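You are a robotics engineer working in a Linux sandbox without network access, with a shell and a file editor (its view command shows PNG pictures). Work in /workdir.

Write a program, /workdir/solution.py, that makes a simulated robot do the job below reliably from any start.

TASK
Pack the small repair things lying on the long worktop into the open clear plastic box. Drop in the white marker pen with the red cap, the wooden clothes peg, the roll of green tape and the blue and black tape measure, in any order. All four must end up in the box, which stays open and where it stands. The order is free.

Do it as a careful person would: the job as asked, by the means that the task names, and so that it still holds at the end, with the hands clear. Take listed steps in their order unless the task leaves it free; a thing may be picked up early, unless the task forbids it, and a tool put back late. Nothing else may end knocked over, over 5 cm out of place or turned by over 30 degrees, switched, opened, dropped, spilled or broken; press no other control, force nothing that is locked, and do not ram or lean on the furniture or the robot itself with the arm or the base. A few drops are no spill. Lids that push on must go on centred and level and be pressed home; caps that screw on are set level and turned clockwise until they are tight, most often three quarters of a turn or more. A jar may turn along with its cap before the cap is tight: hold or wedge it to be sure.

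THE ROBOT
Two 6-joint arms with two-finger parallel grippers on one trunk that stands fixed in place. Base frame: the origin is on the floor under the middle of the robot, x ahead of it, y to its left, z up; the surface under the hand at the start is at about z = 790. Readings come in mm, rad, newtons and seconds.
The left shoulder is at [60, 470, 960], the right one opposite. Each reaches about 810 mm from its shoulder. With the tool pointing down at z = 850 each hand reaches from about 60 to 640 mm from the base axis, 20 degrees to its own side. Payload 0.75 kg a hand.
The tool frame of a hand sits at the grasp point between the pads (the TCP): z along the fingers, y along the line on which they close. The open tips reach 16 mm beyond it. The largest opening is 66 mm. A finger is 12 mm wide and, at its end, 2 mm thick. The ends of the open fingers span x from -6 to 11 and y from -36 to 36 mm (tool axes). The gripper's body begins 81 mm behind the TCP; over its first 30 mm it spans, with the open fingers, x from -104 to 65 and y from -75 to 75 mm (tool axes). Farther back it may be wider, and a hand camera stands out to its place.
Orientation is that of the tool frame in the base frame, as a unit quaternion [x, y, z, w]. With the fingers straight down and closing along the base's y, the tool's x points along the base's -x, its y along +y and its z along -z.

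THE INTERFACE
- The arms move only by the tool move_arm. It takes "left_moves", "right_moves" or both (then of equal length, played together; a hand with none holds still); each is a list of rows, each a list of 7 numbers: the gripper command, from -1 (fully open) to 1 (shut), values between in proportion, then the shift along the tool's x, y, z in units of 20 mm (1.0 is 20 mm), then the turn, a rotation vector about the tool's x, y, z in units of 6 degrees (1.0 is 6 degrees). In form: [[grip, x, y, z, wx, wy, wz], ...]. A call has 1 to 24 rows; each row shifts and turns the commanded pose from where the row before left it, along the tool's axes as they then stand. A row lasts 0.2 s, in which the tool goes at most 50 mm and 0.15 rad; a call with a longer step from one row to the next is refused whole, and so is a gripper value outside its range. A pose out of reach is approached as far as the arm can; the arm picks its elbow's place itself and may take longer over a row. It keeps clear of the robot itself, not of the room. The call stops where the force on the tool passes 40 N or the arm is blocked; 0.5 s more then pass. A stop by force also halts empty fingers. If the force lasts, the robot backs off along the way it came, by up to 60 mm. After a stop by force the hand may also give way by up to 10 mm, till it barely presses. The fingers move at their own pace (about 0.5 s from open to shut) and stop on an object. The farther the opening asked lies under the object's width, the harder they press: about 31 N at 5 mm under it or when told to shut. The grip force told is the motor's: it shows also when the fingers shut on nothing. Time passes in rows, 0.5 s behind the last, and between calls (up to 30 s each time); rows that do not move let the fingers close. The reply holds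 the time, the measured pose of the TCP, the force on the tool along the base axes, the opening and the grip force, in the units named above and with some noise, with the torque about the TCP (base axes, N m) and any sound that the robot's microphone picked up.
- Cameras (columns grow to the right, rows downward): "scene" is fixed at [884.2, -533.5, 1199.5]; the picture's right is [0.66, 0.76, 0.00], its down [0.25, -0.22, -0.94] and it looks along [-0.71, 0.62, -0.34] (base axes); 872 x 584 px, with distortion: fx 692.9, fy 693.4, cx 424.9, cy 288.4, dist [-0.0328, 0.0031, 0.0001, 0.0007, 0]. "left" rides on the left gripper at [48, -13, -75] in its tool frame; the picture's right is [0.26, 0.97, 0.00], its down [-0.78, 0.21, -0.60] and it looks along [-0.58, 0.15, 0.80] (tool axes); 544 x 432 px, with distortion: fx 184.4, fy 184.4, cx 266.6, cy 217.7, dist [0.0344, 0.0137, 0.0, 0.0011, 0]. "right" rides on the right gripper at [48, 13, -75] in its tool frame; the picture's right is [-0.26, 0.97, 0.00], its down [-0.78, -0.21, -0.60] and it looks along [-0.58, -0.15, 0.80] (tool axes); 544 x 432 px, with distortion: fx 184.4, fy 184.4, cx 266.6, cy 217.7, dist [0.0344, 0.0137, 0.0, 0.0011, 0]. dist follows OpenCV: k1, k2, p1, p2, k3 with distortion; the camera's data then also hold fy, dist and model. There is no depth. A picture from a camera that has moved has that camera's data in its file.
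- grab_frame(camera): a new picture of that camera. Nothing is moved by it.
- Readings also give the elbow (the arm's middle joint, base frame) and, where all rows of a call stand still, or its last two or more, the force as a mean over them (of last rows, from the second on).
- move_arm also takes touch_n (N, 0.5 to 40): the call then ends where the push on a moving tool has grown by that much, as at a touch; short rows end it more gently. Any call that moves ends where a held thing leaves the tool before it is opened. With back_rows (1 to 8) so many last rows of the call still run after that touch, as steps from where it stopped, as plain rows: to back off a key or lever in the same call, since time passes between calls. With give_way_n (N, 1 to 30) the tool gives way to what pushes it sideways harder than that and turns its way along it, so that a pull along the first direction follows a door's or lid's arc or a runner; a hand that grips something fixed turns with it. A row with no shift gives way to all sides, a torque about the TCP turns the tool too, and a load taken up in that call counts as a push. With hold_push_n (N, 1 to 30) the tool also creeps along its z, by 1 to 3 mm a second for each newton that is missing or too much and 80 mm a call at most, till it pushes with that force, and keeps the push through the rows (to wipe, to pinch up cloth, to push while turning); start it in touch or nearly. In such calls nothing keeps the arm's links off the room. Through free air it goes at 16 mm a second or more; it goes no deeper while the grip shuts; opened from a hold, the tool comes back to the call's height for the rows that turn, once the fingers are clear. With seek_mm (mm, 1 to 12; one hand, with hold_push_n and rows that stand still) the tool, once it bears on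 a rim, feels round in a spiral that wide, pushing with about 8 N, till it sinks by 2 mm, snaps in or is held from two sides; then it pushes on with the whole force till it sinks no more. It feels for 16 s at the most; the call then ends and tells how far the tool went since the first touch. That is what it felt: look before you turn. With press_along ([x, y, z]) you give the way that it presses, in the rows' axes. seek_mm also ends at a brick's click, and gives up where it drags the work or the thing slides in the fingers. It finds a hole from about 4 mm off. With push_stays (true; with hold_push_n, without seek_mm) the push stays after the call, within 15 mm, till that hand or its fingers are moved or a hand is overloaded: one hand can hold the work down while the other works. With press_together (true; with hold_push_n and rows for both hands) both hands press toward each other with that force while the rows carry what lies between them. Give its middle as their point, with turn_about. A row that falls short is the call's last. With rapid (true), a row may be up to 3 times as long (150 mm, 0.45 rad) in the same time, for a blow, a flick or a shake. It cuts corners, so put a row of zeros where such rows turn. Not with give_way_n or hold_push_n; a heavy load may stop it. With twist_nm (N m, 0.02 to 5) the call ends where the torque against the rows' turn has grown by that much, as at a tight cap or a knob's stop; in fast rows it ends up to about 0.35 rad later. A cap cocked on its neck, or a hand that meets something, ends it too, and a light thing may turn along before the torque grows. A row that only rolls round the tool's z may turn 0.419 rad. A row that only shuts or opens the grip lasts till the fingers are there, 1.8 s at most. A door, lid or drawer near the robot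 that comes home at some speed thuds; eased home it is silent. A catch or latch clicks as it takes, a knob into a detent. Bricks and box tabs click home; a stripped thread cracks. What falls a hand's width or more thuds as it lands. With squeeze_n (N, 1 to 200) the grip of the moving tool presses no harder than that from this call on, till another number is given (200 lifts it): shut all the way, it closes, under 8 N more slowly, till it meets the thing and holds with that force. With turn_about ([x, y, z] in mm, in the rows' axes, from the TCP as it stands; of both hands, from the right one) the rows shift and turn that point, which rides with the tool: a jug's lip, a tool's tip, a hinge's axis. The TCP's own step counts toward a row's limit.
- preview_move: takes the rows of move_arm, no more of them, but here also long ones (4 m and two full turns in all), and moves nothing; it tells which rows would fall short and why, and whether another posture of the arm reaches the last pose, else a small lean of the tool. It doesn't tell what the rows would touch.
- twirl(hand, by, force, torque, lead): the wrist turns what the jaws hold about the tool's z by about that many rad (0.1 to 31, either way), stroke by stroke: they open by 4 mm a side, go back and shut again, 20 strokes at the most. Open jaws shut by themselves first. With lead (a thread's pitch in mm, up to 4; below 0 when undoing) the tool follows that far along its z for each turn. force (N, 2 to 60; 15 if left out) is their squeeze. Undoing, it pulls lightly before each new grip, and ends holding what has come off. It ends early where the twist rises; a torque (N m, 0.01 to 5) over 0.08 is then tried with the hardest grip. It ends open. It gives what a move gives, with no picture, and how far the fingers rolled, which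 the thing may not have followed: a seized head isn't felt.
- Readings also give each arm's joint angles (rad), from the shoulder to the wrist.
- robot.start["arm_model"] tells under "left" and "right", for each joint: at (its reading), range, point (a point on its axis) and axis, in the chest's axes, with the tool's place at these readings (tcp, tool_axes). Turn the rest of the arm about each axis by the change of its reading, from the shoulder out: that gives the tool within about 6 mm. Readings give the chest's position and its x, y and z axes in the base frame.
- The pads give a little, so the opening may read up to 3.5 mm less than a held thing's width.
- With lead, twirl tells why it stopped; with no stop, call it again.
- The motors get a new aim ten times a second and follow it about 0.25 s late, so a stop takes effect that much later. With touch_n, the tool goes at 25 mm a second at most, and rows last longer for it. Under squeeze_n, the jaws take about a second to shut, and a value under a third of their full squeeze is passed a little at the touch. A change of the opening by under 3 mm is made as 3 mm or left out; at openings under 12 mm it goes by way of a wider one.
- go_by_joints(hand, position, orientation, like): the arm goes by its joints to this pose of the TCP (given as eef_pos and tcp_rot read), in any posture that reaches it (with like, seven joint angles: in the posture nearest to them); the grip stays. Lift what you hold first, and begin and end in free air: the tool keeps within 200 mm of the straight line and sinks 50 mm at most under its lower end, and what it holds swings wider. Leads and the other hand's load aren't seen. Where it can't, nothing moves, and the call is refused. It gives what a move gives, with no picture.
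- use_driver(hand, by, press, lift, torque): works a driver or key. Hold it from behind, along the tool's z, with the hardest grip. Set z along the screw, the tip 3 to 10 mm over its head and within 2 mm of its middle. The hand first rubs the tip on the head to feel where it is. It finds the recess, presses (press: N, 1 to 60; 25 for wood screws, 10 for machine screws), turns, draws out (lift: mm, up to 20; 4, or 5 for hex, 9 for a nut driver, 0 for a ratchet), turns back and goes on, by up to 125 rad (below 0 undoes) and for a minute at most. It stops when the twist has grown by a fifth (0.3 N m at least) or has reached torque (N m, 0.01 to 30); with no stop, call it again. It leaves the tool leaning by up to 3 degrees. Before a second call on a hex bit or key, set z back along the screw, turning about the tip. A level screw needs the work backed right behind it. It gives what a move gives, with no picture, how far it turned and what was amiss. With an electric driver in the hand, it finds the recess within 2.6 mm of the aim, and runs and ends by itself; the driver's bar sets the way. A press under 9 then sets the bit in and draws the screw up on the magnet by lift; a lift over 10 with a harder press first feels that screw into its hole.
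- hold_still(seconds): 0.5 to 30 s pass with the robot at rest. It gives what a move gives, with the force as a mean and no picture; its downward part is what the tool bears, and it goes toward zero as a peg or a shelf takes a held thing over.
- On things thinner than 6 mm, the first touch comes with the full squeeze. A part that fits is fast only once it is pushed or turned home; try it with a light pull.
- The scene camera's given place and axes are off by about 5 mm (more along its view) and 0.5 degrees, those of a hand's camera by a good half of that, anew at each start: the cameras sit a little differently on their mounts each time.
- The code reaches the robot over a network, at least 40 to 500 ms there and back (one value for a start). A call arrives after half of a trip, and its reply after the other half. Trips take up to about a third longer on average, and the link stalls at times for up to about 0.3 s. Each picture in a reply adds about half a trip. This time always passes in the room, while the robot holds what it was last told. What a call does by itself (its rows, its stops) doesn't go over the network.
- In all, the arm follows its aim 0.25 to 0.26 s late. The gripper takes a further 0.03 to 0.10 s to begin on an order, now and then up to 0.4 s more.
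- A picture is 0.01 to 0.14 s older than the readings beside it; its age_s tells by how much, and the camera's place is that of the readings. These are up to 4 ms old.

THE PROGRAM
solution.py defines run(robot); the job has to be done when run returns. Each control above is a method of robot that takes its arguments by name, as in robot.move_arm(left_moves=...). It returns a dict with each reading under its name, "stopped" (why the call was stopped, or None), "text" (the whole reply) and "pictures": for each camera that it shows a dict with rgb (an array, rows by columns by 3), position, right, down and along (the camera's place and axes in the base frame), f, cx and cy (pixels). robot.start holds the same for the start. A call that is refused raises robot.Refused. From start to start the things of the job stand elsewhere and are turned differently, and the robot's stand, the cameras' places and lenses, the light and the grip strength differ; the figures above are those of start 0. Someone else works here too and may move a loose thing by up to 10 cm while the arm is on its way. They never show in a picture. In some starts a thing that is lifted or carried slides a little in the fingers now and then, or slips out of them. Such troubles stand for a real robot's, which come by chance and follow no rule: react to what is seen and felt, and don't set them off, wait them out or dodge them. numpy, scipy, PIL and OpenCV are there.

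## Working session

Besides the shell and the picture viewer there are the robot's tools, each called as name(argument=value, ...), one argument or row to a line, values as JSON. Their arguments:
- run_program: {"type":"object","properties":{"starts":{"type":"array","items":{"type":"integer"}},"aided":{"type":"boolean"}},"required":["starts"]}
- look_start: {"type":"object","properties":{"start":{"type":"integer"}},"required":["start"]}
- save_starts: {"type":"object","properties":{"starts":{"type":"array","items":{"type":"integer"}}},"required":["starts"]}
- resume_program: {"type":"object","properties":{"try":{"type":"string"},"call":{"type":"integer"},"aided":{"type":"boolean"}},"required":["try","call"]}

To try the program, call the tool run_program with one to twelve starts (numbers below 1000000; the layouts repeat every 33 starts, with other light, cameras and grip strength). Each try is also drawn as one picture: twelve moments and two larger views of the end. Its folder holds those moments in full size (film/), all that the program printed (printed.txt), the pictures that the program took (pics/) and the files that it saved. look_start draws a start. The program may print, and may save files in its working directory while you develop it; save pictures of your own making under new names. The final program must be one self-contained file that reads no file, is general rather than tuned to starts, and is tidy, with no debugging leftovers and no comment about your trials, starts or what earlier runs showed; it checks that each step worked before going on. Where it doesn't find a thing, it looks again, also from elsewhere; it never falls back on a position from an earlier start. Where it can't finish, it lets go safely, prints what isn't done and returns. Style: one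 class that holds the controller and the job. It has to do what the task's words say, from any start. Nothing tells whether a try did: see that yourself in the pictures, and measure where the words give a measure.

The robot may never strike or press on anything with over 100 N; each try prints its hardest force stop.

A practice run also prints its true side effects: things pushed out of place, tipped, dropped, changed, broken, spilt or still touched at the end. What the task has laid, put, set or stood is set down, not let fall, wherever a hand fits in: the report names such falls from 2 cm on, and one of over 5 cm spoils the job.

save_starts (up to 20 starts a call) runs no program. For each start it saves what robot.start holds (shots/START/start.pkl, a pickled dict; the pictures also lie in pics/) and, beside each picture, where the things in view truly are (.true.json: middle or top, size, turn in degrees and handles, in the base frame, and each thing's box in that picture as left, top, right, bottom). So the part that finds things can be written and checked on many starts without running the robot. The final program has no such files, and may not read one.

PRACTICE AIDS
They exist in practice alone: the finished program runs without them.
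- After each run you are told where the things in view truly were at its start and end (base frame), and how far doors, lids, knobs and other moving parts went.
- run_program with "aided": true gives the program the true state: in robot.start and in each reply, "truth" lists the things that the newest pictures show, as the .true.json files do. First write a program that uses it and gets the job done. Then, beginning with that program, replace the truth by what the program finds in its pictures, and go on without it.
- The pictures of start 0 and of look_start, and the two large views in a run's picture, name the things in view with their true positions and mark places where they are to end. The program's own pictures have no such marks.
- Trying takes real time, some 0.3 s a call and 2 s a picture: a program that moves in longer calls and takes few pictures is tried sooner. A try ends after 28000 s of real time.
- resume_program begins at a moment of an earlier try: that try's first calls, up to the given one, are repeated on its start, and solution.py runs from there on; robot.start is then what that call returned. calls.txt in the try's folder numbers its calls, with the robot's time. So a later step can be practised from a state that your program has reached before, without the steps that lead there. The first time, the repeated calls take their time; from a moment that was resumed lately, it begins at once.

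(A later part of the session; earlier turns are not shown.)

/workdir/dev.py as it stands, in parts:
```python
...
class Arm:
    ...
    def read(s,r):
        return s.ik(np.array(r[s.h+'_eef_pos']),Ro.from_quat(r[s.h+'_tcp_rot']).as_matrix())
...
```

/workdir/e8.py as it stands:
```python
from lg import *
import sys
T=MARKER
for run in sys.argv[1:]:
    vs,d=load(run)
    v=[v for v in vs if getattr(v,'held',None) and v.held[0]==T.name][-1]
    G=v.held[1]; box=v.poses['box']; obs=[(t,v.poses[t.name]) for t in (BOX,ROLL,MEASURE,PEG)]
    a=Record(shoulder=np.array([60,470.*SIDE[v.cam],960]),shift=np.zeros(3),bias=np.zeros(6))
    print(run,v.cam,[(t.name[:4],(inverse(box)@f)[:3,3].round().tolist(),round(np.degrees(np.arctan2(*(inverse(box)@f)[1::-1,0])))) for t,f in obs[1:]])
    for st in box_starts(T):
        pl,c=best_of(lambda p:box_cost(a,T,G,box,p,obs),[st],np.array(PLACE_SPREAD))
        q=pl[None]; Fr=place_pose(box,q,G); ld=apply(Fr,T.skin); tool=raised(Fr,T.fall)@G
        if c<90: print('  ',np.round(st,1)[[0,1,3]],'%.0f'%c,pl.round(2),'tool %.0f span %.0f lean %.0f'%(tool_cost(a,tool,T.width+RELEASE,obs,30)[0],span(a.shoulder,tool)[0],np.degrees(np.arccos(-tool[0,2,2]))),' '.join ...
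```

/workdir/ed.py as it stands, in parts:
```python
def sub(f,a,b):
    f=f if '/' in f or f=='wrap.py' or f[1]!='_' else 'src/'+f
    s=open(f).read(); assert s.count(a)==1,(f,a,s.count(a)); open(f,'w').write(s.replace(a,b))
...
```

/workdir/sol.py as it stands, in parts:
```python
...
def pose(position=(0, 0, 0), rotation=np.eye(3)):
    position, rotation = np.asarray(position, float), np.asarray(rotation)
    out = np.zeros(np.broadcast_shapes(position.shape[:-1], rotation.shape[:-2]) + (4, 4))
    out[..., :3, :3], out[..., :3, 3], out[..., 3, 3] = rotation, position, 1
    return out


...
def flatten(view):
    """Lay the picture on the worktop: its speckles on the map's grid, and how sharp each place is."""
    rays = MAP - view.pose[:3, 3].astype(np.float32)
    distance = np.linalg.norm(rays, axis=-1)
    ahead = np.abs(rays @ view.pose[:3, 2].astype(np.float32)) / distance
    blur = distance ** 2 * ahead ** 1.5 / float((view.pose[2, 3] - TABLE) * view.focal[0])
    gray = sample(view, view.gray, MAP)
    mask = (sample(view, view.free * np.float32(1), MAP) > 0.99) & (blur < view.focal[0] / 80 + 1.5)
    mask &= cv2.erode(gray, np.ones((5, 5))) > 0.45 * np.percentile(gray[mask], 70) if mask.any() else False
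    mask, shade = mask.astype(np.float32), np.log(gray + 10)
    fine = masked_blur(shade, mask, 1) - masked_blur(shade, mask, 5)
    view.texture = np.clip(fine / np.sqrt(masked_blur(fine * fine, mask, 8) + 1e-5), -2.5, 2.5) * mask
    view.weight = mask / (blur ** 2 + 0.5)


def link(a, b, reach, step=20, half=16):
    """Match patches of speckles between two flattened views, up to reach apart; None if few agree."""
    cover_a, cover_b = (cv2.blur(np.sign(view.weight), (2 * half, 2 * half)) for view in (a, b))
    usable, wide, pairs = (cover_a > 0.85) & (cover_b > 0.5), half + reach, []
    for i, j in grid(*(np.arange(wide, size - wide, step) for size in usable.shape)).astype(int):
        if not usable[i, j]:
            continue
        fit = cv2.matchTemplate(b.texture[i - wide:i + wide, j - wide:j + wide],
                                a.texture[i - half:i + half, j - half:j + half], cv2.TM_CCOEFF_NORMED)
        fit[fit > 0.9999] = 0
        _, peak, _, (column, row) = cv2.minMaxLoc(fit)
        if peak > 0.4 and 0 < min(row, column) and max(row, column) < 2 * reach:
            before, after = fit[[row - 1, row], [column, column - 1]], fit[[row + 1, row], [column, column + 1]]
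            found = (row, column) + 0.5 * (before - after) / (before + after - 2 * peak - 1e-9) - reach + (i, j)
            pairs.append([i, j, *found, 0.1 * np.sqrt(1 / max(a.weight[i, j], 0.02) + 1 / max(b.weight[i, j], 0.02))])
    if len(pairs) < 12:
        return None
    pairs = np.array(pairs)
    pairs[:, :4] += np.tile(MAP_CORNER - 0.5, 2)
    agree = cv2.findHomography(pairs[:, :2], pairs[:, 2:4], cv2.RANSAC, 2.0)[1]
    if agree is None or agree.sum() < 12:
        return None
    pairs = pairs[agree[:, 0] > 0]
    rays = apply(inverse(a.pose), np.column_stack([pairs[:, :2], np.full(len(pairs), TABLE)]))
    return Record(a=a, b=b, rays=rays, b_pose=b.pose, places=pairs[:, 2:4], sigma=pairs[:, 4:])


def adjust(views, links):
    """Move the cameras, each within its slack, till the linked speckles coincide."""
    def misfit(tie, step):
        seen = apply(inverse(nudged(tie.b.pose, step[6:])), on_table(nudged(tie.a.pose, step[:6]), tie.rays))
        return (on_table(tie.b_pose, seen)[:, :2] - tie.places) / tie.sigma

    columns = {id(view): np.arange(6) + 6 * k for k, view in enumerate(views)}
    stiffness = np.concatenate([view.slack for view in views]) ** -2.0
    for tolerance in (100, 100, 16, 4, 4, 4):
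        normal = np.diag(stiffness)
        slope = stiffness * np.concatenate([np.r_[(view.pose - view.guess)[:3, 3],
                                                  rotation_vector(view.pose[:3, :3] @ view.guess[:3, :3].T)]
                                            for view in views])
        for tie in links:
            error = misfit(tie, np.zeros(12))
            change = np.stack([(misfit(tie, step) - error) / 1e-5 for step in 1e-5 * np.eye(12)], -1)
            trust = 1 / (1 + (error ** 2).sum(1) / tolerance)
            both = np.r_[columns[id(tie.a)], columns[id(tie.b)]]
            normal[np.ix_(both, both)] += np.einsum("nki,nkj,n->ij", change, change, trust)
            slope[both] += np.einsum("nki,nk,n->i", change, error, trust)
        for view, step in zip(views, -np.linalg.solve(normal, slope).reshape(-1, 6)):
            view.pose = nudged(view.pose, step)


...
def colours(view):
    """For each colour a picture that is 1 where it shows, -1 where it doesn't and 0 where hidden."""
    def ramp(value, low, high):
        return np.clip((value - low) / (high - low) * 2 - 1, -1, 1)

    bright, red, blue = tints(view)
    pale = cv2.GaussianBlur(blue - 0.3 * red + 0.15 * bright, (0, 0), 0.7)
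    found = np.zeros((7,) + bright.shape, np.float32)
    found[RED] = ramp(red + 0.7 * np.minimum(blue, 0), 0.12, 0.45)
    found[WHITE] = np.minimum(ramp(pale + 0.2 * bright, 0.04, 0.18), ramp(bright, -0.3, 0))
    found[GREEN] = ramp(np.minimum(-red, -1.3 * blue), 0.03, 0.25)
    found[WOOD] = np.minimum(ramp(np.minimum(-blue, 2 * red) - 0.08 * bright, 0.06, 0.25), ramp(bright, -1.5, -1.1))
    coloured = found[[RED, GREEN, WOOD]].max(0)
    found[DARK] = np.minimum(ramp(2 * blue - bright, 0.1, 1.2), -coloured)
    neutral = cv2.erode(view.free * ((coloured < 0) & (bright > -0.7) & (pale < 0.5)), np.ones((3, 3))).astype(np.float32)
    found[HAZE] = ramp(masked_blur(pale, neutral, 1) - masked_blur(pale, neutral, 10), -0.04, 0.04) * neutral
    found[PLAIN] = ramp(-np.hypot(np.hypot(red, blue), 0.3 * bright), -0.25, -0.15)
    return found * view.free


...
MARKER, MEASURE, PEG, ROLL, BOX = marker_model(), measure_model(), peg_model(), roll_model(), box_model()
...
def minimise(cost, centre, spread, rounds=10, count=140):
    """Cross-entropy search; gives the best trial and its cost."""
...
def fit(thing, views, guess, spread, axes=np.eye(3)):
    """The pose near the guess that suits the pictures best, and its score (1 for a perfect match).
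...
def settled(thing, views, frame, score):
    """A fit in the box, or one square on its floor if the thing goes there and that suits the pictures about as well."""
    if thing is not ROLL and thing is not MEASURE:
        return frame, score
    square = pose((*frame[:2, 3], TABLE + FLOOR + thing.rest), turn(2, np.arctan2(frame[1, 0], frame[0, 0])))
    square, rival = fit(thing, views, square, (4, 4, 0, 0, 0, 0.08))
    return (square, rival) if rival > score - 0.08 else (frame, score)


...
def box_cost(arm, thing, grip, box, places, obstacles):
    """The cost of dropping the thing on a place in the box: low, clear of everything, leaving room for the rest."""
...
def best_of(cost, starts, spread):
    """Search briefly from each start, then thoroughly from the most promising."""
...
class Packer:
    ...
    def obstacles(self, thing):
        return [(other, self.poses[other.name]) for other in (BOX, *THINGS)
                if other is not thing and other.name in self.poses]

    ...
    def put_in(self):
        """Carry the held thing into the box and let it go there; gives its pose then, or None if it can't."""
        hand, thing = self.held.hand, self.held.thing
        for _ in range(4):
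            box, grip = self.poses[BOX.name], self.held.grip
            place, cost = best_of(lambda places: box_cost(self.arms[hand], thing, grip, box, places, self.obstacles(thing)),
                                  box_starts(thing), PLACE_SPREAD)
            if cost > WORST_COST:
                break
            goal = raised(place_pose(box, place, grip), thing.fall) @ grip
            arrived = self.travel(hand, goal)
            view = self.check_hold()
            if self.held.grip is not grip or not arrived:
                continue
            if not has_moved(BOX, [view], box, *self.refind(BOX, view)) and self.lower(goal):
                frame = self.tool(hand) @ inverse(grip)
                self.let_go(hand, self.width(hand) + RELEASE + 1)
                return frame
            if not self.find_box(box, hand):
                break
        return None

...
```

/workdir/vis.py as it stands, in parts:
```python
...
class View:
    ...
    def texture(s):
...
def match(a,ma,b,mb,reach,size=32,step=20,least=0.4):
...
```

```bash
cd /workdir; cat wrap.py; cat tr.sh; sh tr.sh "022_start100" | grep -v chopstick | head -90
```

```text
import sys,pickle,time,builtins,traceback,functools
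import sol
from sol import *
NAMES={'marker pen':'marker pen','tape measure':'tape measure','clothes peg':'clothes peg','roll of tape':'insulating tape','box':'food box'}
LOG=open('trace.txt','w'); VIEWS=[]; EV=[]; MOVES=[]
def P(*a): builtins.print(*a,file=LOG,flush=True)
def fmt(F):
    return '(%.1f %.1f %.1f y%.0f p%.0f r%.0f)'%(*F[:3,3],*Rotation.from_matrix(F[:3,:3]).as_euler('ZYX',degrees=True))
def mr(a): return (np.array(a)*1000).round().astype(int)
class Proxy:
    def __init__(s,r):
        s.r=r; s.start=r.start; s.Refused=r.Refused; s.truth={}; s.n=0; s.t=0; s.owner=None
    def __getattr__(s,k):
        def f(**kw):
            o=getattr(s.r,k)(**kw); s.n+=1; s.t=o.get('time_s',s.t)
            for t in o.get('truth') or []:
                old=s.truth.get(t['name']); held=s.owner.held and NAMES[s.owner.held.thing.name]==t['name']
                if old and 'centre' in t and not held and t['name'] not in ('tumbler','mug'):
                    d=np.subtract(t['centre'],old['centre'])
                    if np.linalg.norm(d)>(1.5 if t['name'] not in list(NAMES.values())[:4] else 12): P('   TRUTHJUMP [%d]'%s.n,t['name'],old['centre'],'->',t['centre'])
                s.truth[t['name']]=t
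            if o.get('stopped'): P('   STOP [%d]'%s.n,o['stopped'])
            for key in o:
                if 'reach' in key or 'sound' in key or 'heard' in key: P('   !!',key,o[key])
            return o
        return f
class Dbg(Packer):
    def tr(s,thing):
        t=s.robot.truth.get(NAMES[thing.name]); return '' if not t else 'truth %s y%s t%s'%(t['centre'],t['yaw'],t['tilt'])
    def move(s,h,goal,*a,**k):
        arm=s.arms[h]; first=s.read_angles(h)
        ok=super().move(h,goal,*a,**k); T=s.tool(h)
        MOVES.append(dict(h=h,goal=goal,T=T,first=first,read=s.read_angles(h),aim=arm.aim.copy(),way=arm.way.copy(),sag=arm.sag.copy(),play=arm.play.copy(),n=s.robot.n,F=s.reading[h+'_ft_force']))
        if goal[2,3]<900: P('  [%d %.0fs] move'%(s.robot.n,s.robot.t),h[0],goal[:3,3].round(0),'err',(T-goal)[:3,3].round(1),'F',np.round(s.reading[h+'_ft_force']),'w',s.width(h),'lag',mr(arm.aim-s.read_angles(h))[:3],'way',arm.way[:3].astype(int),'play',mr(arm.play)[:3])
        return ok
    def picture(s,c,sl):
        v=super().picture(c,sl); v.cam=c; v.call=s.robot.n; VIEWS.append(v); return v
    def look(s,h):
        a=s.tool(h); m=super().look(h); b=s.tool(h); v=VIEWS[-1]; v.tool=b; v.held=s.held and (s.held.thing.name,s.held.grip.copy())
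        v.truth=dict(s.robot.truth); v.poses=dict(s.poses)
        if b[2,3]<930 or not LOC[0]: P('  look #%d'%(len(VIEWS)-1),h[0],'' if LOC[0] else 'FAILED',(b-a)[:3,3].round(1),'z %.1f'%b[2,3])
        for k in('texture','weight','colours'): vars(v).pop(k,None)
        for k in('texture','weight'): vars(m).pop(k,None)
        return m
    def note(s,thing,F):
        super().note(thing,F); P('  note',thing.name,fmt(s.poses[thing.name]),'score %.2f'%LAST[0],'' if thing is BOX or not s.packed(thing) else 'IN '+fmt(inverse(s.poses['box'])@s.poses[thing.name]),s.tr(thing))
    def choose(s,thing):
        o=super().choose(thing); P('CHOOSE',thing.name,fmt(o.grip),'cost %.0f'%o.cost,'gap %.0f'%o.gap,o.hand,'RELAY' if o.relay else ''); return o
    def check_hold(s):
        g=s.held.grip.copy(); v=super().check_hold(); H=inverse(s.held.grip)
        P('  hold score %.2f'%LAST[0],'in tool',H[:3,3].round(1),'d',(H-inverse(g))[:3,3].round(1),np.degrees(rotation_vector(H[:3,:3]@g[:3,:3])).round(0),'room',fmt(s.tool(s.held.hand)@H),s.tr(s.held.thing)); return v
    def lower(s,goal):
        P('  lower',fmt(inverse(s.poses['box'])@goal@inverse(s.held.grip)),'tool',fmt(goal),'cost %.0f'%COST[0]); return super().lower(goal)
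LAST=[0]; COST=[0]; LOC=[0]
def hook(name,f):
    g=getattr(sol,name)
    def h(*a,**k):
        r=g(*a,**k); f(a,r); return r
    setattr(sol,name,h)
hook('fit',lambda a,r:LAST.__setitem__(0,r[1])); hook('best_fit',lambda a,r:LAST.__setitem__(0,r[1])); hook('best_of',lambda a,r:COST.__setitem__(0,r[1]))
hook('find_raised',lambda a,r:LAST.__setitem__(0,r[1]))
hook('settled',lambda a,r:P('  settled',a[0].name,'%.2f -> %.2f'%(a[3],LAST[0]),'square' if r[0] is not a[2] else ''))
hook('find_resting',lambda a,r:P('  resting',a[0].name,fmt(r[0]),'%.2f'%r[1]))
hook('has_moved',lambda a,r:P('  has_moved',a[0].name,r,'apart %.1f score %.2f old %.2f'%(apart(a[0],a[2],a[3]),a[4],LAST[0])) if apart(a[0],a[2],a[3])>5 or a[0] is BOX else 0)
hook('locate',lambda a,r:LOC.__setitem__(0,r))
for m in ('pick','put_in','set_down','inspect_box','take_stock','find_box','search','tour','let_go'):
    def mk(m):
        def f(s,*a,**k):
            P(m.upper(),'[%d %.0fs]'%(s.robot.n,s.robot.t)); return getattr(Packer,m)(s,*a,**k)
        return f
    setattr(Dbg,m,mk(m))
def pr(*a): builtins.print(*a); P('PRINT',*a)
sol.print=pr
def run(robot):
    px=Proxy(robot); d=Dbg(px); px.owner=d; t0=time.process_time()
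    try: d.run()
    except BaseException: P(traceback.format_exc()); raise
    finally:
        P('cpu',time.process_time()-t0,'calls',d.robot.n)
        log=[('',{k:x for k,x in vars(v).items() if k not in('texture','weight','gray','colours')}) for v in VIEWS]
        pickle.dump(dict(log=log,poses=d.poses,map=d.map and vars(d.map),front=d.front,moves=MOVES),open('log.pkl','wb'))
for r in "$@"; do for d in runs/$r; do echo "== $d"; grep "TRUTHJUMP\|^CHOOSE\|^PRINT\|^SET\|^SEARCH\|^TOUR\|lower\|IN (\|STOP\|!!\|FAILED\|True\|Error\|^cpu" $d/trace.txt | cut -c1-150; done; done
== runs/022_start100
CHOOSE roll of tape (-23.8 2.2 17.2 y-95 p23 r-178) cost 21 gap 39 left 
  lower (-39.0 -1.2 21.0 y171 p1 r-1) tool (489.8 45.9 830.1 y167 p22 r179) cost 3
  note roll of tape (485.6 24.9 803.0 y-90 p0 r0) score 0.78 IN (-37.4 -3.4 13.0 y176 p0 r0) truth [485.0, 21.0, 803.0] y-160.0 t0
CHOOSE tape measure (-2.0 -0.0 15.9 y0 p4 r-180) cost 2 gap 57 left 
   STOP [118] stopped in row 5 (left hand): the held thing left the tool; the commanded pose is now the measured one
PRINT Looking again: the tape measure slipped out of the fingers.
TOUR [119 176s]
CHOOSE tape measure (-2.0 0.0 15.8 y-0 p4 r180) cost 2 gap 57 left 
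  lower (32.4 5.8 46.0 y-7 p0 r-1) tool (472.1 92.7 850.0 y86 p4 r179) cost 2
   TRUTHJUMP [190] food box [481.0, 59.0, 820.0] -> [480.0, 62.0, 820.0]
  note roll of tape (483.3 29.9 803.0 y-84 p0 r0) score 0.73 IN (-38.1 -3.1 13.0 y-176 p0 r0) truth [483.0, 27.0, 803.0] y-161.0 t0
  note tape measure (477.1 100.0 826.5 y-93 p0 r0) score 0.67 IN (32.2 -0.1 36.5 y175 p0 r0) truth [477.0, 96.0, 827.0] y-93.0 t1
CHOOSE clothes peg (5.6 0.7 15.6 y168 p13 r-178) cost 5 gap 34 left 
  lower (-30.0 3.8 39.9 y-136 p0 r0) tool (479.8 34.1 844.7 y136 p13 r180) cost 0
  note roll of tape (483.2 29.5 803.0 y-73 p0 r0) score 0.55 IN (-38.3 -3.2 13.0 y-165 p0 r0) truth [483.0, 27.0, 803.0] y-161.0 t0
  note tape measure (477.1 100.2 826.5 y-92 p0 r0) score 0.65 IN (32.5 -0.1 36.5 y176 p0 r0) truth [477.0, 96.0, 827.0] y-93.0 t1
  note clothes peg (477.7 39.2 818.2 y139 p-2 r0) score 0.63 IN (-28.4 1.8 28.2 y46 p-2 r-0) truth [477.0, 36.0, 818.0] y139.0 t0
CHOOSE marker pen (10.4 -0.4 10.3 y-179 p-6 r178) cost 27 gap 40 left 
  lower (-7.8 -20.1 60.7 y174 p-27 r4) tool (497.8 55.9 865.3 y87 p21 r177) cost 23
  note tape measure (476.9 100.4 826.5 y-92 p0 r0) score 0.64 IN (32.7 0.2 36.5 y175 p0 r0) truth [477.0, 96.0, 827.0] y-93.0 t1
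  note clothes peg (477.7 38.9 818.3 y138 p-1 r0) score 0.53 IN (-28.7 1.9 28.3 y46 p-1 r0) truth [477.0, 36.0, 818.0] y139.0 t0
  note marker pen (498.8 59.6 824.8 y-95 p-25 r0) score 0.46 IN (-9.0 -20.0 34.8 y172 p-25 r0) truth [498.0, 57.0, 826.0] y-93.0 t22
PRINT All four things are in the box.
cpu 86.239192383 calls 306
```

View /workdir/runs/022_start100/film.png

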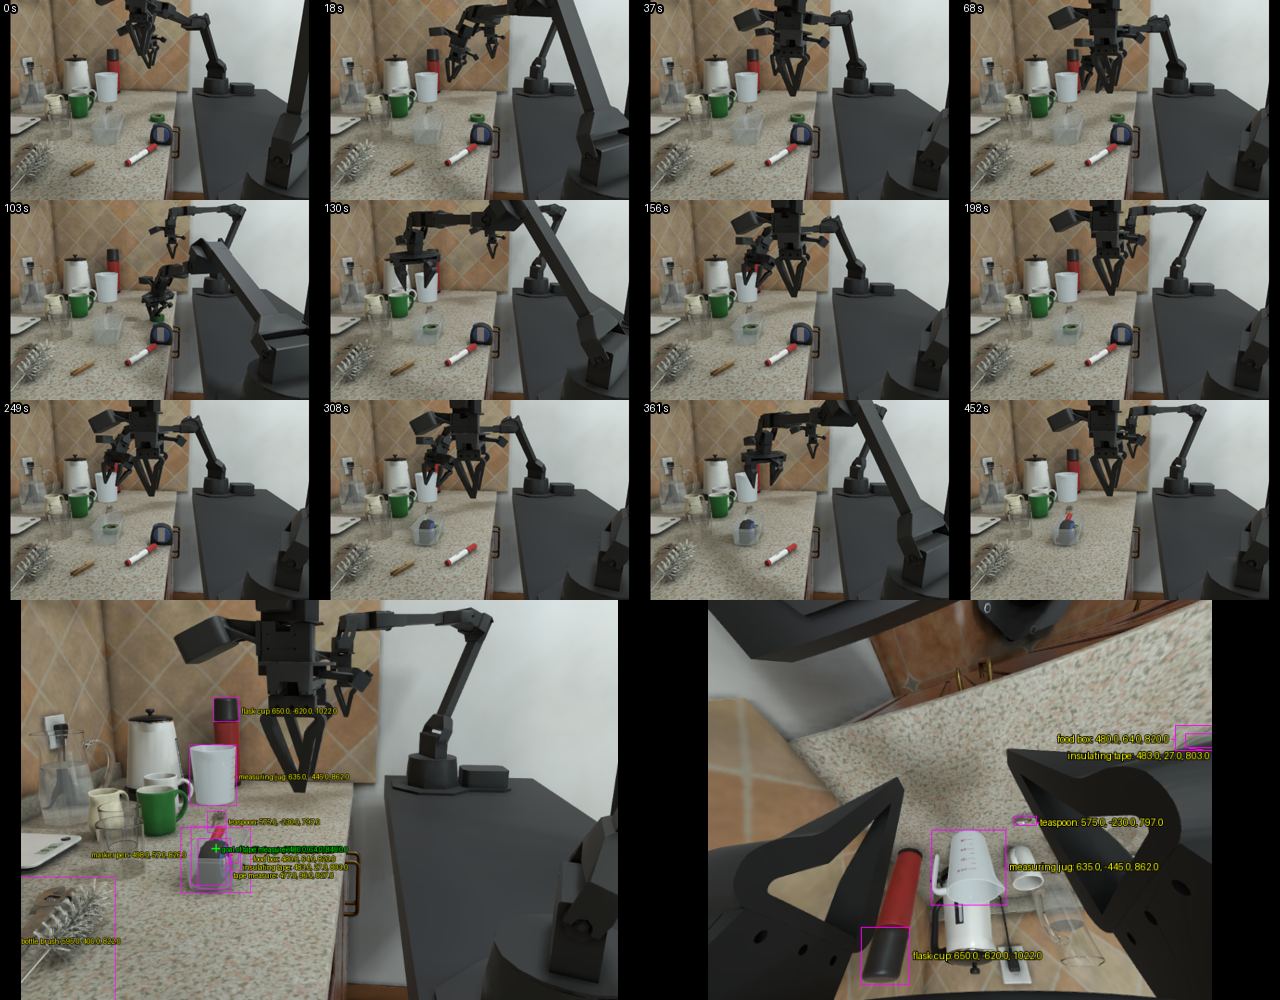

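```bash
cd /workdir; grep -l "left the tool\|slipped" runs/*/trace.txt runs/*/printed.txt | sort; echo; for f in $(grep -l "left the tool" runs/*/trace.txt); do echo "== $f"; grep -B3 -A3 "left the tool" $f | cut -c1-170; done; ls runs | wc -l
```

```text
runs/011_start7/printed.txt
runs/011_start7/trace.txt
runs/019_start43/printed.txt
runs/019_start43/trace.txt
runs/022_start100/printed.txt
runs/022_start100/trace.txt

== runs/011_start7/trace.txt
  look #23 r 356 [-0.   0.2  0.3] z 851.7
  note tape measure (339.2 49.4 823.0 y109 p0 r0) score 0.68  truth [340.0, 49.0, 823.0] y113.0 t1
  [62 102s] move r [339.  50. 851.] err [ 1.2 -1.7 -6.1] F [13. 23. -1.] w 58.0
   STOP stopped in row 5 (right hand): the held thing left the tool; the commanded pose is now the measured one
  look #24 r 227 [ 0.2 -0.1 -0.1] z 914.3
PRINT Looking again: the tape measure slipped out of the fingers.
TOUR [67 108s]
== runs/019_start43/trace.txt
  look #46 l  [-0.5 -0.2 -0.4] z 837.7
  note marker pen (331.4 159.8 799.0 y-73 p0 r0) score 0.60  truth [329.0, 163.0, 799.0] y-72.0 t0
  [200 361s] move l [331. 162. 811.] err [-0.3 -1.  -0. ] F [ 3. -2.  6.] w 41.0 lag [ 0 10  8] way [-1  1  1] play [ 2 19  7]
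   STOP [202] stopped in row 6 (left hand): the held thing left the tool; the commanded pose is now the measured one
PRINT Looking again: the marker pen slipped out of the fingers.
TOUR [203 366s]
TAKE_STOCK [236 419s]
== runs/022_start100/trace.txt
  look #26 l  [-0.2 -0.4 -0.2] z 865.0
  note tape measure (300.6 92.4 823.0 y-180 p0 r0) score 0.54  truth [297.0, 90.0, 823.0] y-6.0 t1
  [116 172s] move l [303.  92. 839.] err [1.1 1.  0.9] F [ 3. -4.  5.] w 56.6 lag [-3  7  4] way [-1  1  1] play [ 2 18  8]
   STOP [118] stopped in row 5 (left hand): the held thing left the tool; the commanded pose is now the measured one
PRINT Looking again: the tape measure slipped out of the fingers.
TOUR [119 176s]
TAKE_STOCK [152 215s]
77
```

```bash
cd /workdir; grep -h "hold score" runs/02[0-2]*/trace.txt | grep -v "d \[-\?0\. \+-\?0\. \+-\?0\.\]" | grep -v "d \[ \?-\?0\. \+-\?0\. \+-\?0\.\]" | cut -c1-190 | head -40; grep -c "hold score" runs/02[0-2]*/trace.txt | tr '\n' ' '
```

```text
  hold score 0.72 in tool [ 9.6  1.7 20.7] d [3.  1.7 8.2] [-1. 13. -2.] room (464.3 78.7 872.8 y144 p-14 r-1) truth [465.0, 84.0, 882.0] y142.0 t1
runs/020_start66/trace.txt:8 runs/020_start68/trace.txt:10 runs/020_start70/trace.txt:10 runs/020_start72/trace.txt:10 runs/020_start75/trace.txt:8 runs/020_start78/trace.txt:8 runs/020_start81/trace.txt:12 runs/020_start94/trace.txt:10 runs/021_start67/trace.txt:8 runs/021_start69/trace.txt:8 runs/021_start73/trace.txt:8 runs/021_start74/trace.txt:10 runs/021_start80/trace.txt:10 runs/021_start82/trace.txt:8 runs/021_start85/trace.txt:12 runs/021_start87/trace.txt:8 runs/022_start100/trace.txt:8 runs/022_start102/trace.txt:8 runs/022_start108/trace.txt:8 runs/022_start112/trace.txt:8 runs/022_start113/trace.txt:10 runs/022_start114/trace.txt:12 runs/022_start116/trace.txt:8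 runs/022_start99/trace.txt:8 
```

```bash
cd /workdir; awk 'length>120{print FILENAME": "FNR": "length}' src/*.py; python3 -m pyflakes sol.py 2>&1 | head; python3 - <<'E'
import ast,re
s=open('sol.py').read(); t=ast.parse(s)
names=[]
for n in ast.walk(t):
    if isinstance(n,ast.FunctionDef): names.append(n.name)
for n in t.body:
    if isinstance(n,ast.Assign):
        for x in ast.walk(n.targets[0]):
            if isinstance(x,ast.Name): names.append(x.id)
for n in sorted(set(names)):
    c=len(re.findall(r'\b'+n+r'\b',s))
    if c<2: print('unused',n)
# unused locals / shadowing
top={n.name for n in t.body if isinstance(n,ast.FunctionDef)}
for f in ast.walk(t):
    if isinstance(f,ast.FunctionDef):
        st={x.id for x in ast.walk(f) if isinstance(x,ast.Name) and isinstance(x.ctx,ast.Store)}|{a.arg for a in f.args.args}
        ld={x.id for x in ast.walk(f) if isinstance(x,ast.Name) and isinstance(x.ctx,ast.Load)}
        u=st-ld-{'_','self'}
        if u: print(f.name,'unused',u)
        if st&top: print(f.name,'shadows',st&top)
E
cat ed.py mk.sh
```

```text
src/c_see.py: 40: 122
src/c_see.py: 311: 121
src/e_ctrl.py: 424: 124
python3.13: No module named pyflakes
unused __init__
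flatten shadows {'distance'}
link shadows {'fit'}
adjust shadows {'both'}
candidates unused {'score'}
def sub(f,a,b):
    f=f if '/' in f or f=='wrap.py' or f[1]!='_' else 'src/'+f
    s=open(f).read(); assert s.count(a)==1,(f,a,s.count(a)); open(f,'w').write(s.replace(a,b))
def between(f,a,b,new):
    f='src/'+f; s=open(f).read(); i=s.index(a); j=s.index(b,i) if b else len(s); open(f,'w').write(s[:i]+new+s[j:])
cd /workdir; cat src/[a-z]_*.py > sol.py
```

```bash
cd /workdir; cp -r src src_old5; python3 - <<'E'
from ed import *
sub('b_map.py','''    distance = np.linalg.norm(rays, axis=-1)
    ahead = np.abs(rays @ view.pose[:3, 2].astype(np.float32)) / distance
    blur = distance ** 2 *''','''    length = np.linalg.norm(rays, axis=-1)
    ahead = np.abs(rays @ view.pose[:3, 2].astype(np.float32)) / length
    blur = length ** 2 *''')
sub('b_map.py','''        fit = cv2.matchTemplate(b.texture[i - wide:i + wide, j - wide:j + wide],
                                a.texture[i - half:i + half, j - half:j + half], cv2.TM_CCOEFF_NORMED)
        fit[fit > 0.9999] = 0
        _, peak, _, (column, row) = cv2.minMaxLoc(fit)
''','''        match = cv2.matchTemplate(b.texture[i - wide:i + wide, j - wide:j + wide],
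                                  a.texture[i - half:i + half, j - half:j + half], cv2.TM_CCOEFF_NORMED)
        match[match > 0.9999] = 0
        _, peak, _, (column, row) = cv2.minMaxLoc(match)
''')
sub('b_map.py','before, after = fit[[row - 1, row], [column, column - 1]], fit[[row + 1, row], [column, column + 1]]',
 'before, after = match[[row - 1, row], [column, column - 1]], match[[row + 1, row], [column, column + 1]]')
sub('b_map.py','''            both = np.r_[columns[id(tie.a)], columns[id(tie.b)]]
            normal[np.ix_(both, both)] +=''','''            pair = np.r_[columns[id(tie.a)], columns[id(tie.b)]]
            normal[np.ix_(pair, pair)] +=''')
sub('b_map.py','slope[both] +=','slope[pair] +=')
sub('c_see.py','''    neutral = cv2.erode(view.free * ((coloured < 0) & (bright > -0.7) & (pale < 0.5)), np.ones((3, 3))).astype(np.float32)
''','''    neutral = view.free * ((coloured < 0) & (bright > -0.7) & (pale < 0.5))
    neutral = cv2.erode(neutral, np.ones((3, 3))).astype(np.float32)
''')
sub('c_see.py','"""A fit in the box, or one square on its floor if the thing goes there and that suits the pictures about as well."""',
 '"""A fit in the box, or one square on its floor if the thing goes there and the pictures allow it."""')
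sub('e_ctrl.py','''            box, grip = self.poses[BOX.name], self.held.grip
            place, cost = best_of(lambda places: box_cost(self.arms[hand], thing, grip, box, places, self.obstacles(thing)),
''','''            box, grip, obstacles = self.poses[BOX.name], self.held.grip, self.obstacles(thing)
            place, cost = best_of(lambda places: box_cost(self.arms[hand], thing, grip, box, places, obstacles),
''')
E
sh mk.sh; awk 'length>120{print FILENAME": "FNR": "length}' sol.py; python3 -c "import sol"; cp sol.py solution.py; grep -n -i "start\b\|trial\|debug\|todo\|open(" solution.py | head -40
```

```text
121:def rows_between(start, end, grip):
123:    step = inverse(start) @ end
488:    """Cross-entropy search; gives the best trial and its cost."""
492:        trials = RANDOM.multivariate_normal(centre, shape, count, check_valid="ignore")
493:        trials[0], trials[1] = best, centre
494:        costs = cost(trials)
495:        elite = trials[np.argsort(costs)[:count // 7]]
785:    """Search briefly from each start, then thoroughly from the most promising."""
787:        found = sorted((minimise(cost, start, np.multiply(spread, share), rounds, count) for start in starts),
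789:        starts = [trial for trial, _ in found[:3]]
809:    def taking(trials):
810:        return pick_cost(arm, thing, frame, trials[:, :7], obstacles)
812:    def packing(trials):
813:        hold = grip_pose(thing, trials[:, :7], True)
814:        return taking(trials) + box_cost(arm, thing, hold, box, trials[:, 7:], obstacles)
817:        trial, cost = best_of(taking, grips, spread)
819:        trial, cost = best_of(packing, [grip + place for grip in grips for place in box_starts(thing)],
821:    return Record(grip=grip_pose(thing, trial[:7]), hold=grip_pose(thing, trial[:7], True), gap=min(trial[6], 66),
838:        self.robot, self.reading = robot, robot.start
846:            camera = make_view(robot.start["pictures"][hand], (1, 1)).pose
873:        start, first, last = self.tool(hand), self.read_angles(hand) + arm.bias, backward(shoulder, goal)
874:        travel = (goal - start)[:3, 3]
879:            angles = backward(shoulder, pose(start[:3, 3] + share * travel, rotation))
1306:            todo = [thing for thing in THINGS if not self.packed(thing) and tries[thing.name] < 2 * ATTEMPTS]
1307:            if not todo and (checked or not self.unseen):
1309:            checked = not todo
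1310:            if todo:
1311:                thing = min(todo, key=lambda thing: tries[thing.name] // ATTEMPTS)
```

```bash
cd /workdir; python3 - <<'E'
import re
for f in ('src/c_see.py','src/d_plan.py','src/e_ctrl.py'):
    s=open(f).read()
    s=re.sub(r'\btrials\b','draws',s); s=re.sub(r'\btrial\b','draw',s)
    s=s.replace('box_starts','box_seeds'); s=re.sub(r'\bstarts\b','seeds',s)
    s=s.replace('Search briefly from each start,','Search briefly from each seed,').replace('minimise(cost, start, np.multiply(spread, share), rounds, count) for start in seeds','minimise(cost, seed, np.multiply(spread, share), rounds, count) for seed in seeds')
    open(f,'w').write(s)
E
sh mk.sh; diff sol.py solution.py | grep '^<'; python3 -c "import sol"; sed -i 's/box_starts/box_seeds/g' pl.py e8.py; cp sol.py solution.py; cp sol.py final_v1.py
```

```text
<     """Cross-entropy search; gives the best draw and its cost."""
<         draws = RANDOM.multivariate_normal(centre, shape, count, check_valid="ignore")
<         draws[0], draws[1] = best, centre
<         costs = cost(draws)
<         elite = draws[np.argsort(costs)[:count // 7]]
< def best_of(cost, seeds, spread):
<     """Search briefly from each seed, then thoroughly from the most promising."""
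<         found = sorted((minimise(cost, seed, np.multiply(spread, share), rounds, count) for seed in seeds),
<         seeds = [draw for draw, _ in found[:3]]
< def box_seeds(thing):
<     def taking(draws):
<         return pick_cost(arm, thing, frame, draws[:, :7], obstacles)
<     def packing(draws):
<         hold = grip_pose(thing, draws[:, :7], True)
<         return taking(draws) + box_cost(arm, thing, hold, box, draws[:, 7:], obstacles)
<         draw, cost = best_of(taking, grips, spread)
<         draw, cost = best_of(packing, [grip + place for grip in grips for place in box_seeds(thing)],
<     return Record(grip=grip_pose(thing, draw[:7]), hold=grip_pose(thing, draw[:7], True), gap=min(draw[6], 66),
<         seeds = [(x, y, TABLE + thing.rest + 1.5, yaw, 0, 0) for x in self.front + np.array([70, 140])
<             frame = place_pose(np.eye(4), best_of(cost, seeds, (20, 20, 1, 0.3, 0.02, 0.05))[0], grip)
<                                   box_seeds(thing), PLACE_SPREAD)
```

run_program(
  starts=[1010,1011,1012,1013,1014,1015,1016,1017],
  aided=false,
)

```text
start 1010: the program ran to its end; ended at 383 s after 237 calls; force stops 0; side effects: none; picture: runs/023_start1010/film.png
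truly, at the start (base frame, mm): marker pen middle [309.0, 270.0, 799.0], turned -44.0 degrees; food box middle [384.0, -61.0, 820.0], turned 92.0 degrees; clothes peg middle [503.0, 119.0, 795.0], turned 87.0 degrees; insulating tape middle [405.0, -242.0, 799.0], turned -113.0 degrees; tape measure middle [267.0, 54.0, 823.0], turned -25.0 degrees; bottle brush middle [545.0, 350.0, 822.0], turned -86.0 degrees; tumbler middle [600.0, 20.0, 836.0], turned -90.0 degrees; teaspoon middle [525.0, -280.0, 797.0], turned -85.0 degrees; adjustable spanner middle [630.0, 220.0, 798.0], turned -78.0 degrees
truly, at the end (base frame, mm): marker pen middle [403.0, -70.0, 828.0], turned -92.0 degrees; food box middle [383.0, -62.0, 820.0], turned 93.0 degrees; clothes peg middle [379.0, -95.0, 818.0], turned 139.0 degrees; insulating tape middle [385.0, -101.0, 803.0], turned -131.0 degrees; tape measure middle [379.0, -33.0, 827.0], turned -89.0 degrees; bottle brush middle [545.0, 350.0, 822.0], turned -86.0 degrees; teaspoon middle [525.0, -280.0, 797.0], turned -85.0 degrees; measuring jug middle [585.0, -495.0, 862.0], turned -90.0 degrees; flask cup middle [600.0, -670.0, 1022.0], turned -90.0 degrees; mug middle [620.0, -220.0, 837.0], turned -130.0 degrees; mug middle [660.0, -350.0, 837.0], turned -160.0 degrees
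truly, parts that move: top drawer slides from 0 (shut) to 400 (open) mm: 0 at the start, 0 to 0 on the way, 0 at the end; kettle lid turns from 0 (shut) to 82 (open) degrees: -0 at the start, -0 to -0 on the way, -0 at the end; kitchen scale tare button slides from 0 (shut) to 2 (open) mm: -0 at the start, -0 to -0 on the way, -0 at the end
All four things are in the box.

start 1011: the program ran to its end; ended at 352 s after 234 calls; force stops 0; side effects: none; picture: runs/023_start1011/film.png
truly, at the start (base frame, mm): marker pen middle [491.0, 310.0, 799.0], turned -90.0 degrees; food box middle [558.0, 30.0, 820.0], turned 83.0 degrees; clothes peg middle [572.0, 179.0, 795.0], turned -7.0 degrees; insulating tape middle [389.0, -242.0, 799.0], turned 107.0 degrees; tape measure middle [373.0, -31.0, 823.0], turned -46.0 degrees; bottle brush middle [645.0, 400.0, 822.0], turned -86.0 degrees; tumbler middle [700.0, 70.0, 836.0], turned -90.0 degrees
truly, at the end (base frame, mm): marker pen middle [541.0, 26.0, 830.0], turned -87.0 degrees; food box middle [555.0, 31.0, 820.0], turned 83.0 degrees; clothes peg middle [553.0, 3.0, 818.0], turned -37.0 degrees; insulating tape middle [553.0, -7.0, 803.0], turned 167.0 degrees; tape measure middle [565.0, 60.0, 827.0], turned -87.0 degrees; bottle brush middle [645.0, 400.0, 822.0], turned -86.0 degrees; measuring jug middle [685.0, -445.0, 862.0], turned -90.0 degrees; teaspoon middle [625.0, -230.0, 797.0], turned -85.0 degrees
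truly, parts that move: top drawer slides from 0 (shut) to 400 (open) mm: 0 at the start, 0 to 0 on the way, 0 at the end; kitchen scale tare button slides from 0 (shut) to 2 (open) mm: -0 at the start, -0 to -0 on the way, -0 at the end
All four things are in the box.

start 1012: the program ran to its end; ended at 357 s after 238 calls; force stops 0; side effects: none; picture: runs/023_start1012/film.png
truly, at the start (base frame, mm): marker pen middle [284.0, 146.0, 799.0], turned -165.0 degrees; food box middle [472.0, 39.0, 820.0], turned -78.0 degrees; clothes peg middle [361.0, 213.0, 795.0], turned -176.0 degrees; insulating tape middle [370.0, -152.0, 799.0], turned -136.0 degrees; tape measure middle [321.0, -27.0, 823.0], turned 121.0 degrees; bottle brush middle [545.0, 350.0, 822.0], turned -86.0 degrees; teaspoon middle [525.0, -280.0, 797.0], turned -85.0 degrees; mug middle [620.0, -220.0, 837.0], turned -130.0 degrees; tumbler middle [600.0, 20.0, 836.0], turned -90.0 degrees; adjustable spanner middle [630.0, 220.0, 798.0], turned -78.0 degrees; tumbler middle [650.0, -80.0, 836.0], turned -90.0 degrees; pre-filter head middle [720.0, 440.0, 1087.0], turned -90.0 degrees; milk jug middle [720.0, -175.0, 840.0], turned -100.0 degrees; pre-filter housing middle [720.0, 440.0, 928.0], turned -90.0 degrees; mug middle [660.0, -350.0, 837.0], turned -160.0 degrees
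truly, at the end (base frame, mm): marker pen middle [491.0, 31.0, 826.0], turned -82.0 degrees; food box middle [471.0, 36.0, 820.0], turned -78.0 degrees; clothes peg middle [472.0, 2.0, 818.0], turned 143.0 degrees; insulating tape middle [479.0, -2.0, 803.0], turned -161.0 degrees; tape measure middle [463.0, 63.0, 827.0], turned 98.0 degrees; bottle brush middle [545.0, 350.0, 822.0], turned -86.0 degrees; teaspoon middle [525.0, -280.0, 797.0], turned -85.0 degrees; measuring jug middle [585.0, -495.0, 862.0], turned -90.0 degrees; flask cup middle [600.0, -670.0, 1022.0], turned -90.0 degrees; mug middle [620.0, -220.0, 837.0], turned -130.0 degrees; mug middle [660.0, -350.0, 837.0], turned -160.0 degrees; vacuum flask middle [600.0, -670.0, 916.0], turned -90.0 degrees
truly, parts that move: top drawer slides from 0 (shut) to 400 (open) mm: 0 at the start, 0 to 0 on the way, 0 at the end; kettle lid turns from 0 (shut) to 82 (open) degrees: -0 at the start, -0 to -0 on the way, -0 at the end; kitchen scale tare button slides from 0 (shut) to 2 (open) mm: -0 at the start, -0 to -0 on the way, -0 at the end
All four things are in the box.

start 1013: the program ran to its end; ended at 470 s after 285 calls; force stops 0; side effects: none; picture: runs/023_start1013/film.png
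truly, at the start (base frame, mm): marker pen middle [374.0, 254.0, 799.0], turned 145.0 degrees; food box middle [528.0, 72.0, 820.0], turned -178.0 degrees; clothes peg middle [509.0, 263.0, 795.0], turned -43.0 degrees; insulating tape middle [422.0, -154.0, 799.0], turned -21.0 degrees; tape measure middle [366.0, -48.0, 823.0], turned 85.0 degrees; tumbler middle [700.0, 20.0, 836.0], turned -90.0 degrees; teaspoon middle [625.0, -280.0, 797.0], turned -85.0 degrees
truly, at the end (base frame, mm): marker pen middle [521.0, 56.0, 823.0], turned 178.0 degrees; food box middle [527.0, 72.0, 820.0], turned -178.0 degrees; clothes peg middle [491.0, 72.0, 818.0], turned 42.0 degrees; insulating tape middle [488.0, 72.0, 803.0], turned 19.0 degrees; tape measure middle [557.0, 77.0, 827.0], turned 178.0 degrees; teaspoon middle [625.0, -280.0, 797.0], turned -85.0 degrees; bottle brush middle [645.0, 350.0, 822.0], turned -86.0 degrees; measuring jug middle [685.0, -495.0, 862.0], turned -90.0 degrees
truly, parts that move: top drawer slides from 0 (shut) to 400 (open) mm: 0 at the start, 0 to 0 on the way, 0 at the end; kitchen scale tare button slides from 0 (shut) to 2 (open) mm: -0 at the start, -0 to -0 on the way, -0 at the end; middle drawer slides from 0 (shut) to 400 (open) mm: 0 at the start, 0 to 0 on the way, 0 at the end
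All four things are in the box.

start 1014: the program ran to its end; ended at 347 s after 243 calls; force stops 0; side effects: none; picture: runs/023_start1014/film.png
truly, at the start (base frame, mm): marker pen middle [325.0, 215.0, 799.0], turned 130.0 degrees; food box middle [438.0, -41.0, 820.0], turned -87.0 degrees; clothes peg middle [454.0, 307.0, 795.0], turned -175.0 degrees; insulating tape middle [369.0, -232.0, 799.0], turned 2.0 degrees; tape measure middle [285.0, 90.0, 823.0], turned -84.0 degrees; tumbler middle [650.0, 20.0, 836.0], turned -90.0 degrees; bottle brush middle [595.0, 350.0, 822.0], turned -86.0 degrees; teaspoon middle [575.0, -280.0, 797.0], turned -85.0 degrees; tumbler middle [700.0, -80.0, 836.0], turned -90.0 degrees; mug middle [670.0, -220.0, 837.0], turned -130.0 degrees
truly, at the end (base frame, mm): marker pen middle [452.0, -47.0, 822.0], turned -93.0 degrees; food box middle [438.0, -41.0, 820.0], turned -87.0 degrees; clothes peg middle [435.0, -78.0, 818.0], turned 143.0 degrees; insulating tape middle [441.0, -80.0, 803.0], turned -38.0 degrees; tape measure middle [430.0, -12.0, 827.0], turned -93.0 degrees; teaspoon middle [575.0, -280.0, 797.0], turned -85.0 degrees; bottle brush middle [595.0, 350.0, 822.0], turned -86.0 degrees; measuring jug middle [635.0, -495.0, 862.0], turned -90.0 degrees
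truly, parts that move: top drawer slides from 0 (shut) to 400 (open) mm: 0 at the start, 0 to 0 on the way, 0 at the end; filter cupboard door turns from 0 (shut) to 88 (open) degrees: 0 at the start, 0 to 0 on the way, 0 at the end; middle drawer slides from 0 (shut) to 400 (open) mm: 0 at the start, 0 to 0 on the way, 0 at the end
All four things are in the box.

start 1015: the program ran to its end; ended at 519 s after 291 calls; force stops 0; side effects: none; picture: runs/023_start1015/film.png
truly, at the start (base frame, mm): marker pen middle [337.0, 288.0, 799.0], turned -107.0 degrees; food box middle [467.0, 67.0, 820.0], turned -30.0 degrees; clothes peg middle [421.0, 352.0, 795.0], turned 94.0 degrees; insulating tape middle [341.0, -154.0, 799.0], turned 139.0 degrees; tape measure middle [317.0, 12.0, 823.0], turned -1.0 degrees; bottle brush middle [595.0, 400.0, 822.0], turned -86.0 degrees; pre-filter head middle [770.0, 490.0, 1087.0], turned -90.0 degrees; pre-filter housing middle [770.0, 490.0, 928.0], turned -90.0 degrees; adjustable spanner middle [680.0, 270.0, 798.0], turned -78.0 degrees; tumbler middle [650.0, 70.0, 836.0], turned -90.0 degrees; teaspoon middle [575.0, -230.0, 797.0], turned -85.0 degrees
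truly, at the end (base frame, mm): marker pen middle [446.0, 60.0, 831.0], turned 143.0 degrees; food box middle [466.0, 68.0, 820.0], turned -30.0 degrees; clothes peg middle [435.0, 94.0, 818.0], turned -172.0 degrees; insulating tape middle [433.0, 87.0, 803.0], turned 86.0 degrees; tape measure middle [493.0, 56.0, 827.0], turned -35.0 degrees; bottle brush middle [595.0, 400.0, 822.0], turned -86.0 degrees; measuring jug middle [635.0, -445.0, 862.0], turned -90.0 degrees; teaspoon middle [575.0, -230.0, 797.0], turned -85.0 degrees; flask cup middle [650.0, -620.0, 1022.0], turned -90.0 degrees
truly, parts that move: top drawer slides from 0 (shut) to 400 (open) mm: 0 at the start, 0 to 0 on the way, 0 at the end; kettle lid turns from 0 (shut) to 82 (open) degrees: -0 at the start, -0 to -0 on the way, -0 at the end; kitchen scale tare button slides from 0 (shut) to 2 (open) mm: -0 at the start, -0 to -0 on the way, -0 at the end; filter cupboard door turns from 0 (shut) to 88 (open) degrees: 0 at the start, 0 to 0 on the way, 0 at the end; middle drawer slides from 0 (shut) to 400 (open) mm: 0 at the start, 0 to 0 on the way, 0 at the end
All four things are in the box.

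start 1016: the program ran to its end; ended at 361 s after 251 calls; force stops 0; side effects: none; picture: runs/023_start1016/film.png
truly, at the start (base frame, mm): marker pen middle [367.0, 266.0, 799.0], turned -161.0 degrees; food box middle [533.0, -8.0, 820.0], turned 85.0 degrees; clothes peg middle [475.0, 149.0, 795.0], turned 174.0 degrees; insulating tape middle [483.0, -265.0, 799.0], turned -75.0 degrees; tape measure middle [432.0, 24.0, 823.0], turned 105.0 degrees; tumbler middle [650.0, 20.0, 836.0], turned -90.0 degrees; teaspoon middle [575.0, -280.0, 797.0], turned -85.0 degrees; mug middle [670.0, -220.0, 837.0], turned -130.0 degrees; tumbler middle [700.0, -80.0, 836.0], turned -90.0 degrees
truly, at the end (base frame, mm): marker pen middle [518.0, -15.0, 825.0], turned -87.0 degrees; food box middle [533.0, -10.0, 820.0], turned 85.0 degrees; clothes peg middle [530.0, -47.0, 818.0], turned 151.0 degrees; insulating tape middle [530.0, -48.0, 803.0], turned -94.0 degrees; tape measure middle [542.0, 20.0, 827.0], turned 93.0 degrees; bottle brush middle [595.0, 350.0, 822.0], turned -86.0 degrees; teaspoon middle [575.0, -280.0, 797.0], turned -85.0 degrees; measuring jug middle [635.0, -495.0, 862.0], turned -90.0 degrees
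truly, parts that move: top drawer slides from 0 (shut) to 400 (open) mm: 0 at the start, 0 to 0 on the way, 0 at the end; kitchen scale tare button slides from 0 (shut) to 2 (open) mm: -0 at the start, -0 to -0 on the way, -0 at the end; filter cupboard door turns from 0 (shut) to 88 (open) degrees: 0 at the start, 0 to 0 on the way, 0 at the end; middle drawer slides from 0 (shut) to 400 (open) mm: 0 at the start, 0 to 0 on the way, 0 at the end
All four things are in the box.

start 1017: the program ran to its end; ended at 462 s after 293 calls; force stops 0; side effects: none; picture: runs/023_start1017/film.png
truly, at the start (base frame, mm): marker pen middle [355.0, 194.0, 799.0], turned 120.0 degrees; food box middle [490.0, -78.0, 820.0], turned -98.0 degrees; clothes peg middle [451.0, 219.0, 795.0], turned -17.0 degrees; insulating tape middle [480.0, -325.0, 799.0], turned -128.0 degrees; tape measure middle [292.0, 81.0, 823.0], turned 82.0 degrees
truly, at the end (base frame, mm): marker pen middle [506.0, -94.0, 831.0], turned -101.0 degrees; food box middle [489.0, -79.0, 820.0], turned -97.0 degrees; clothes peg middle [487.0, -112.0, 819.0], turned 130.0 degrees; insulating tape middle [485.0, -117.0, 803.0], turned -126.0 degrees; tape measure middle [488.0, -47.0, 827.0], turned 77.0 degrees; teaspoon middle [575.0, -330.0, 797.0], turned -85.0 degrees; bottle brush middle [595.0, 300.0, 822.0], turned -86.0 degrees; measuring jug middle [635.0, -545.0, 862.0], turned -90.0 degrees
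truly, parts that move: top drawer slides from 0 (shut) to 400 (open) mm: 0 at the start, 0 to 0 on the way, 0 at the end; kitchen scale tare button slides from 0 (shut) to 2 (open) mm: -0 at the start, -0 to -0 on the way, -0 at the end; kettle switch turns from 0 (shut) to 14 (open) degrees: 0 at the start, 0 to 0 on the way, 0 at the end
All four things are in the box.
```

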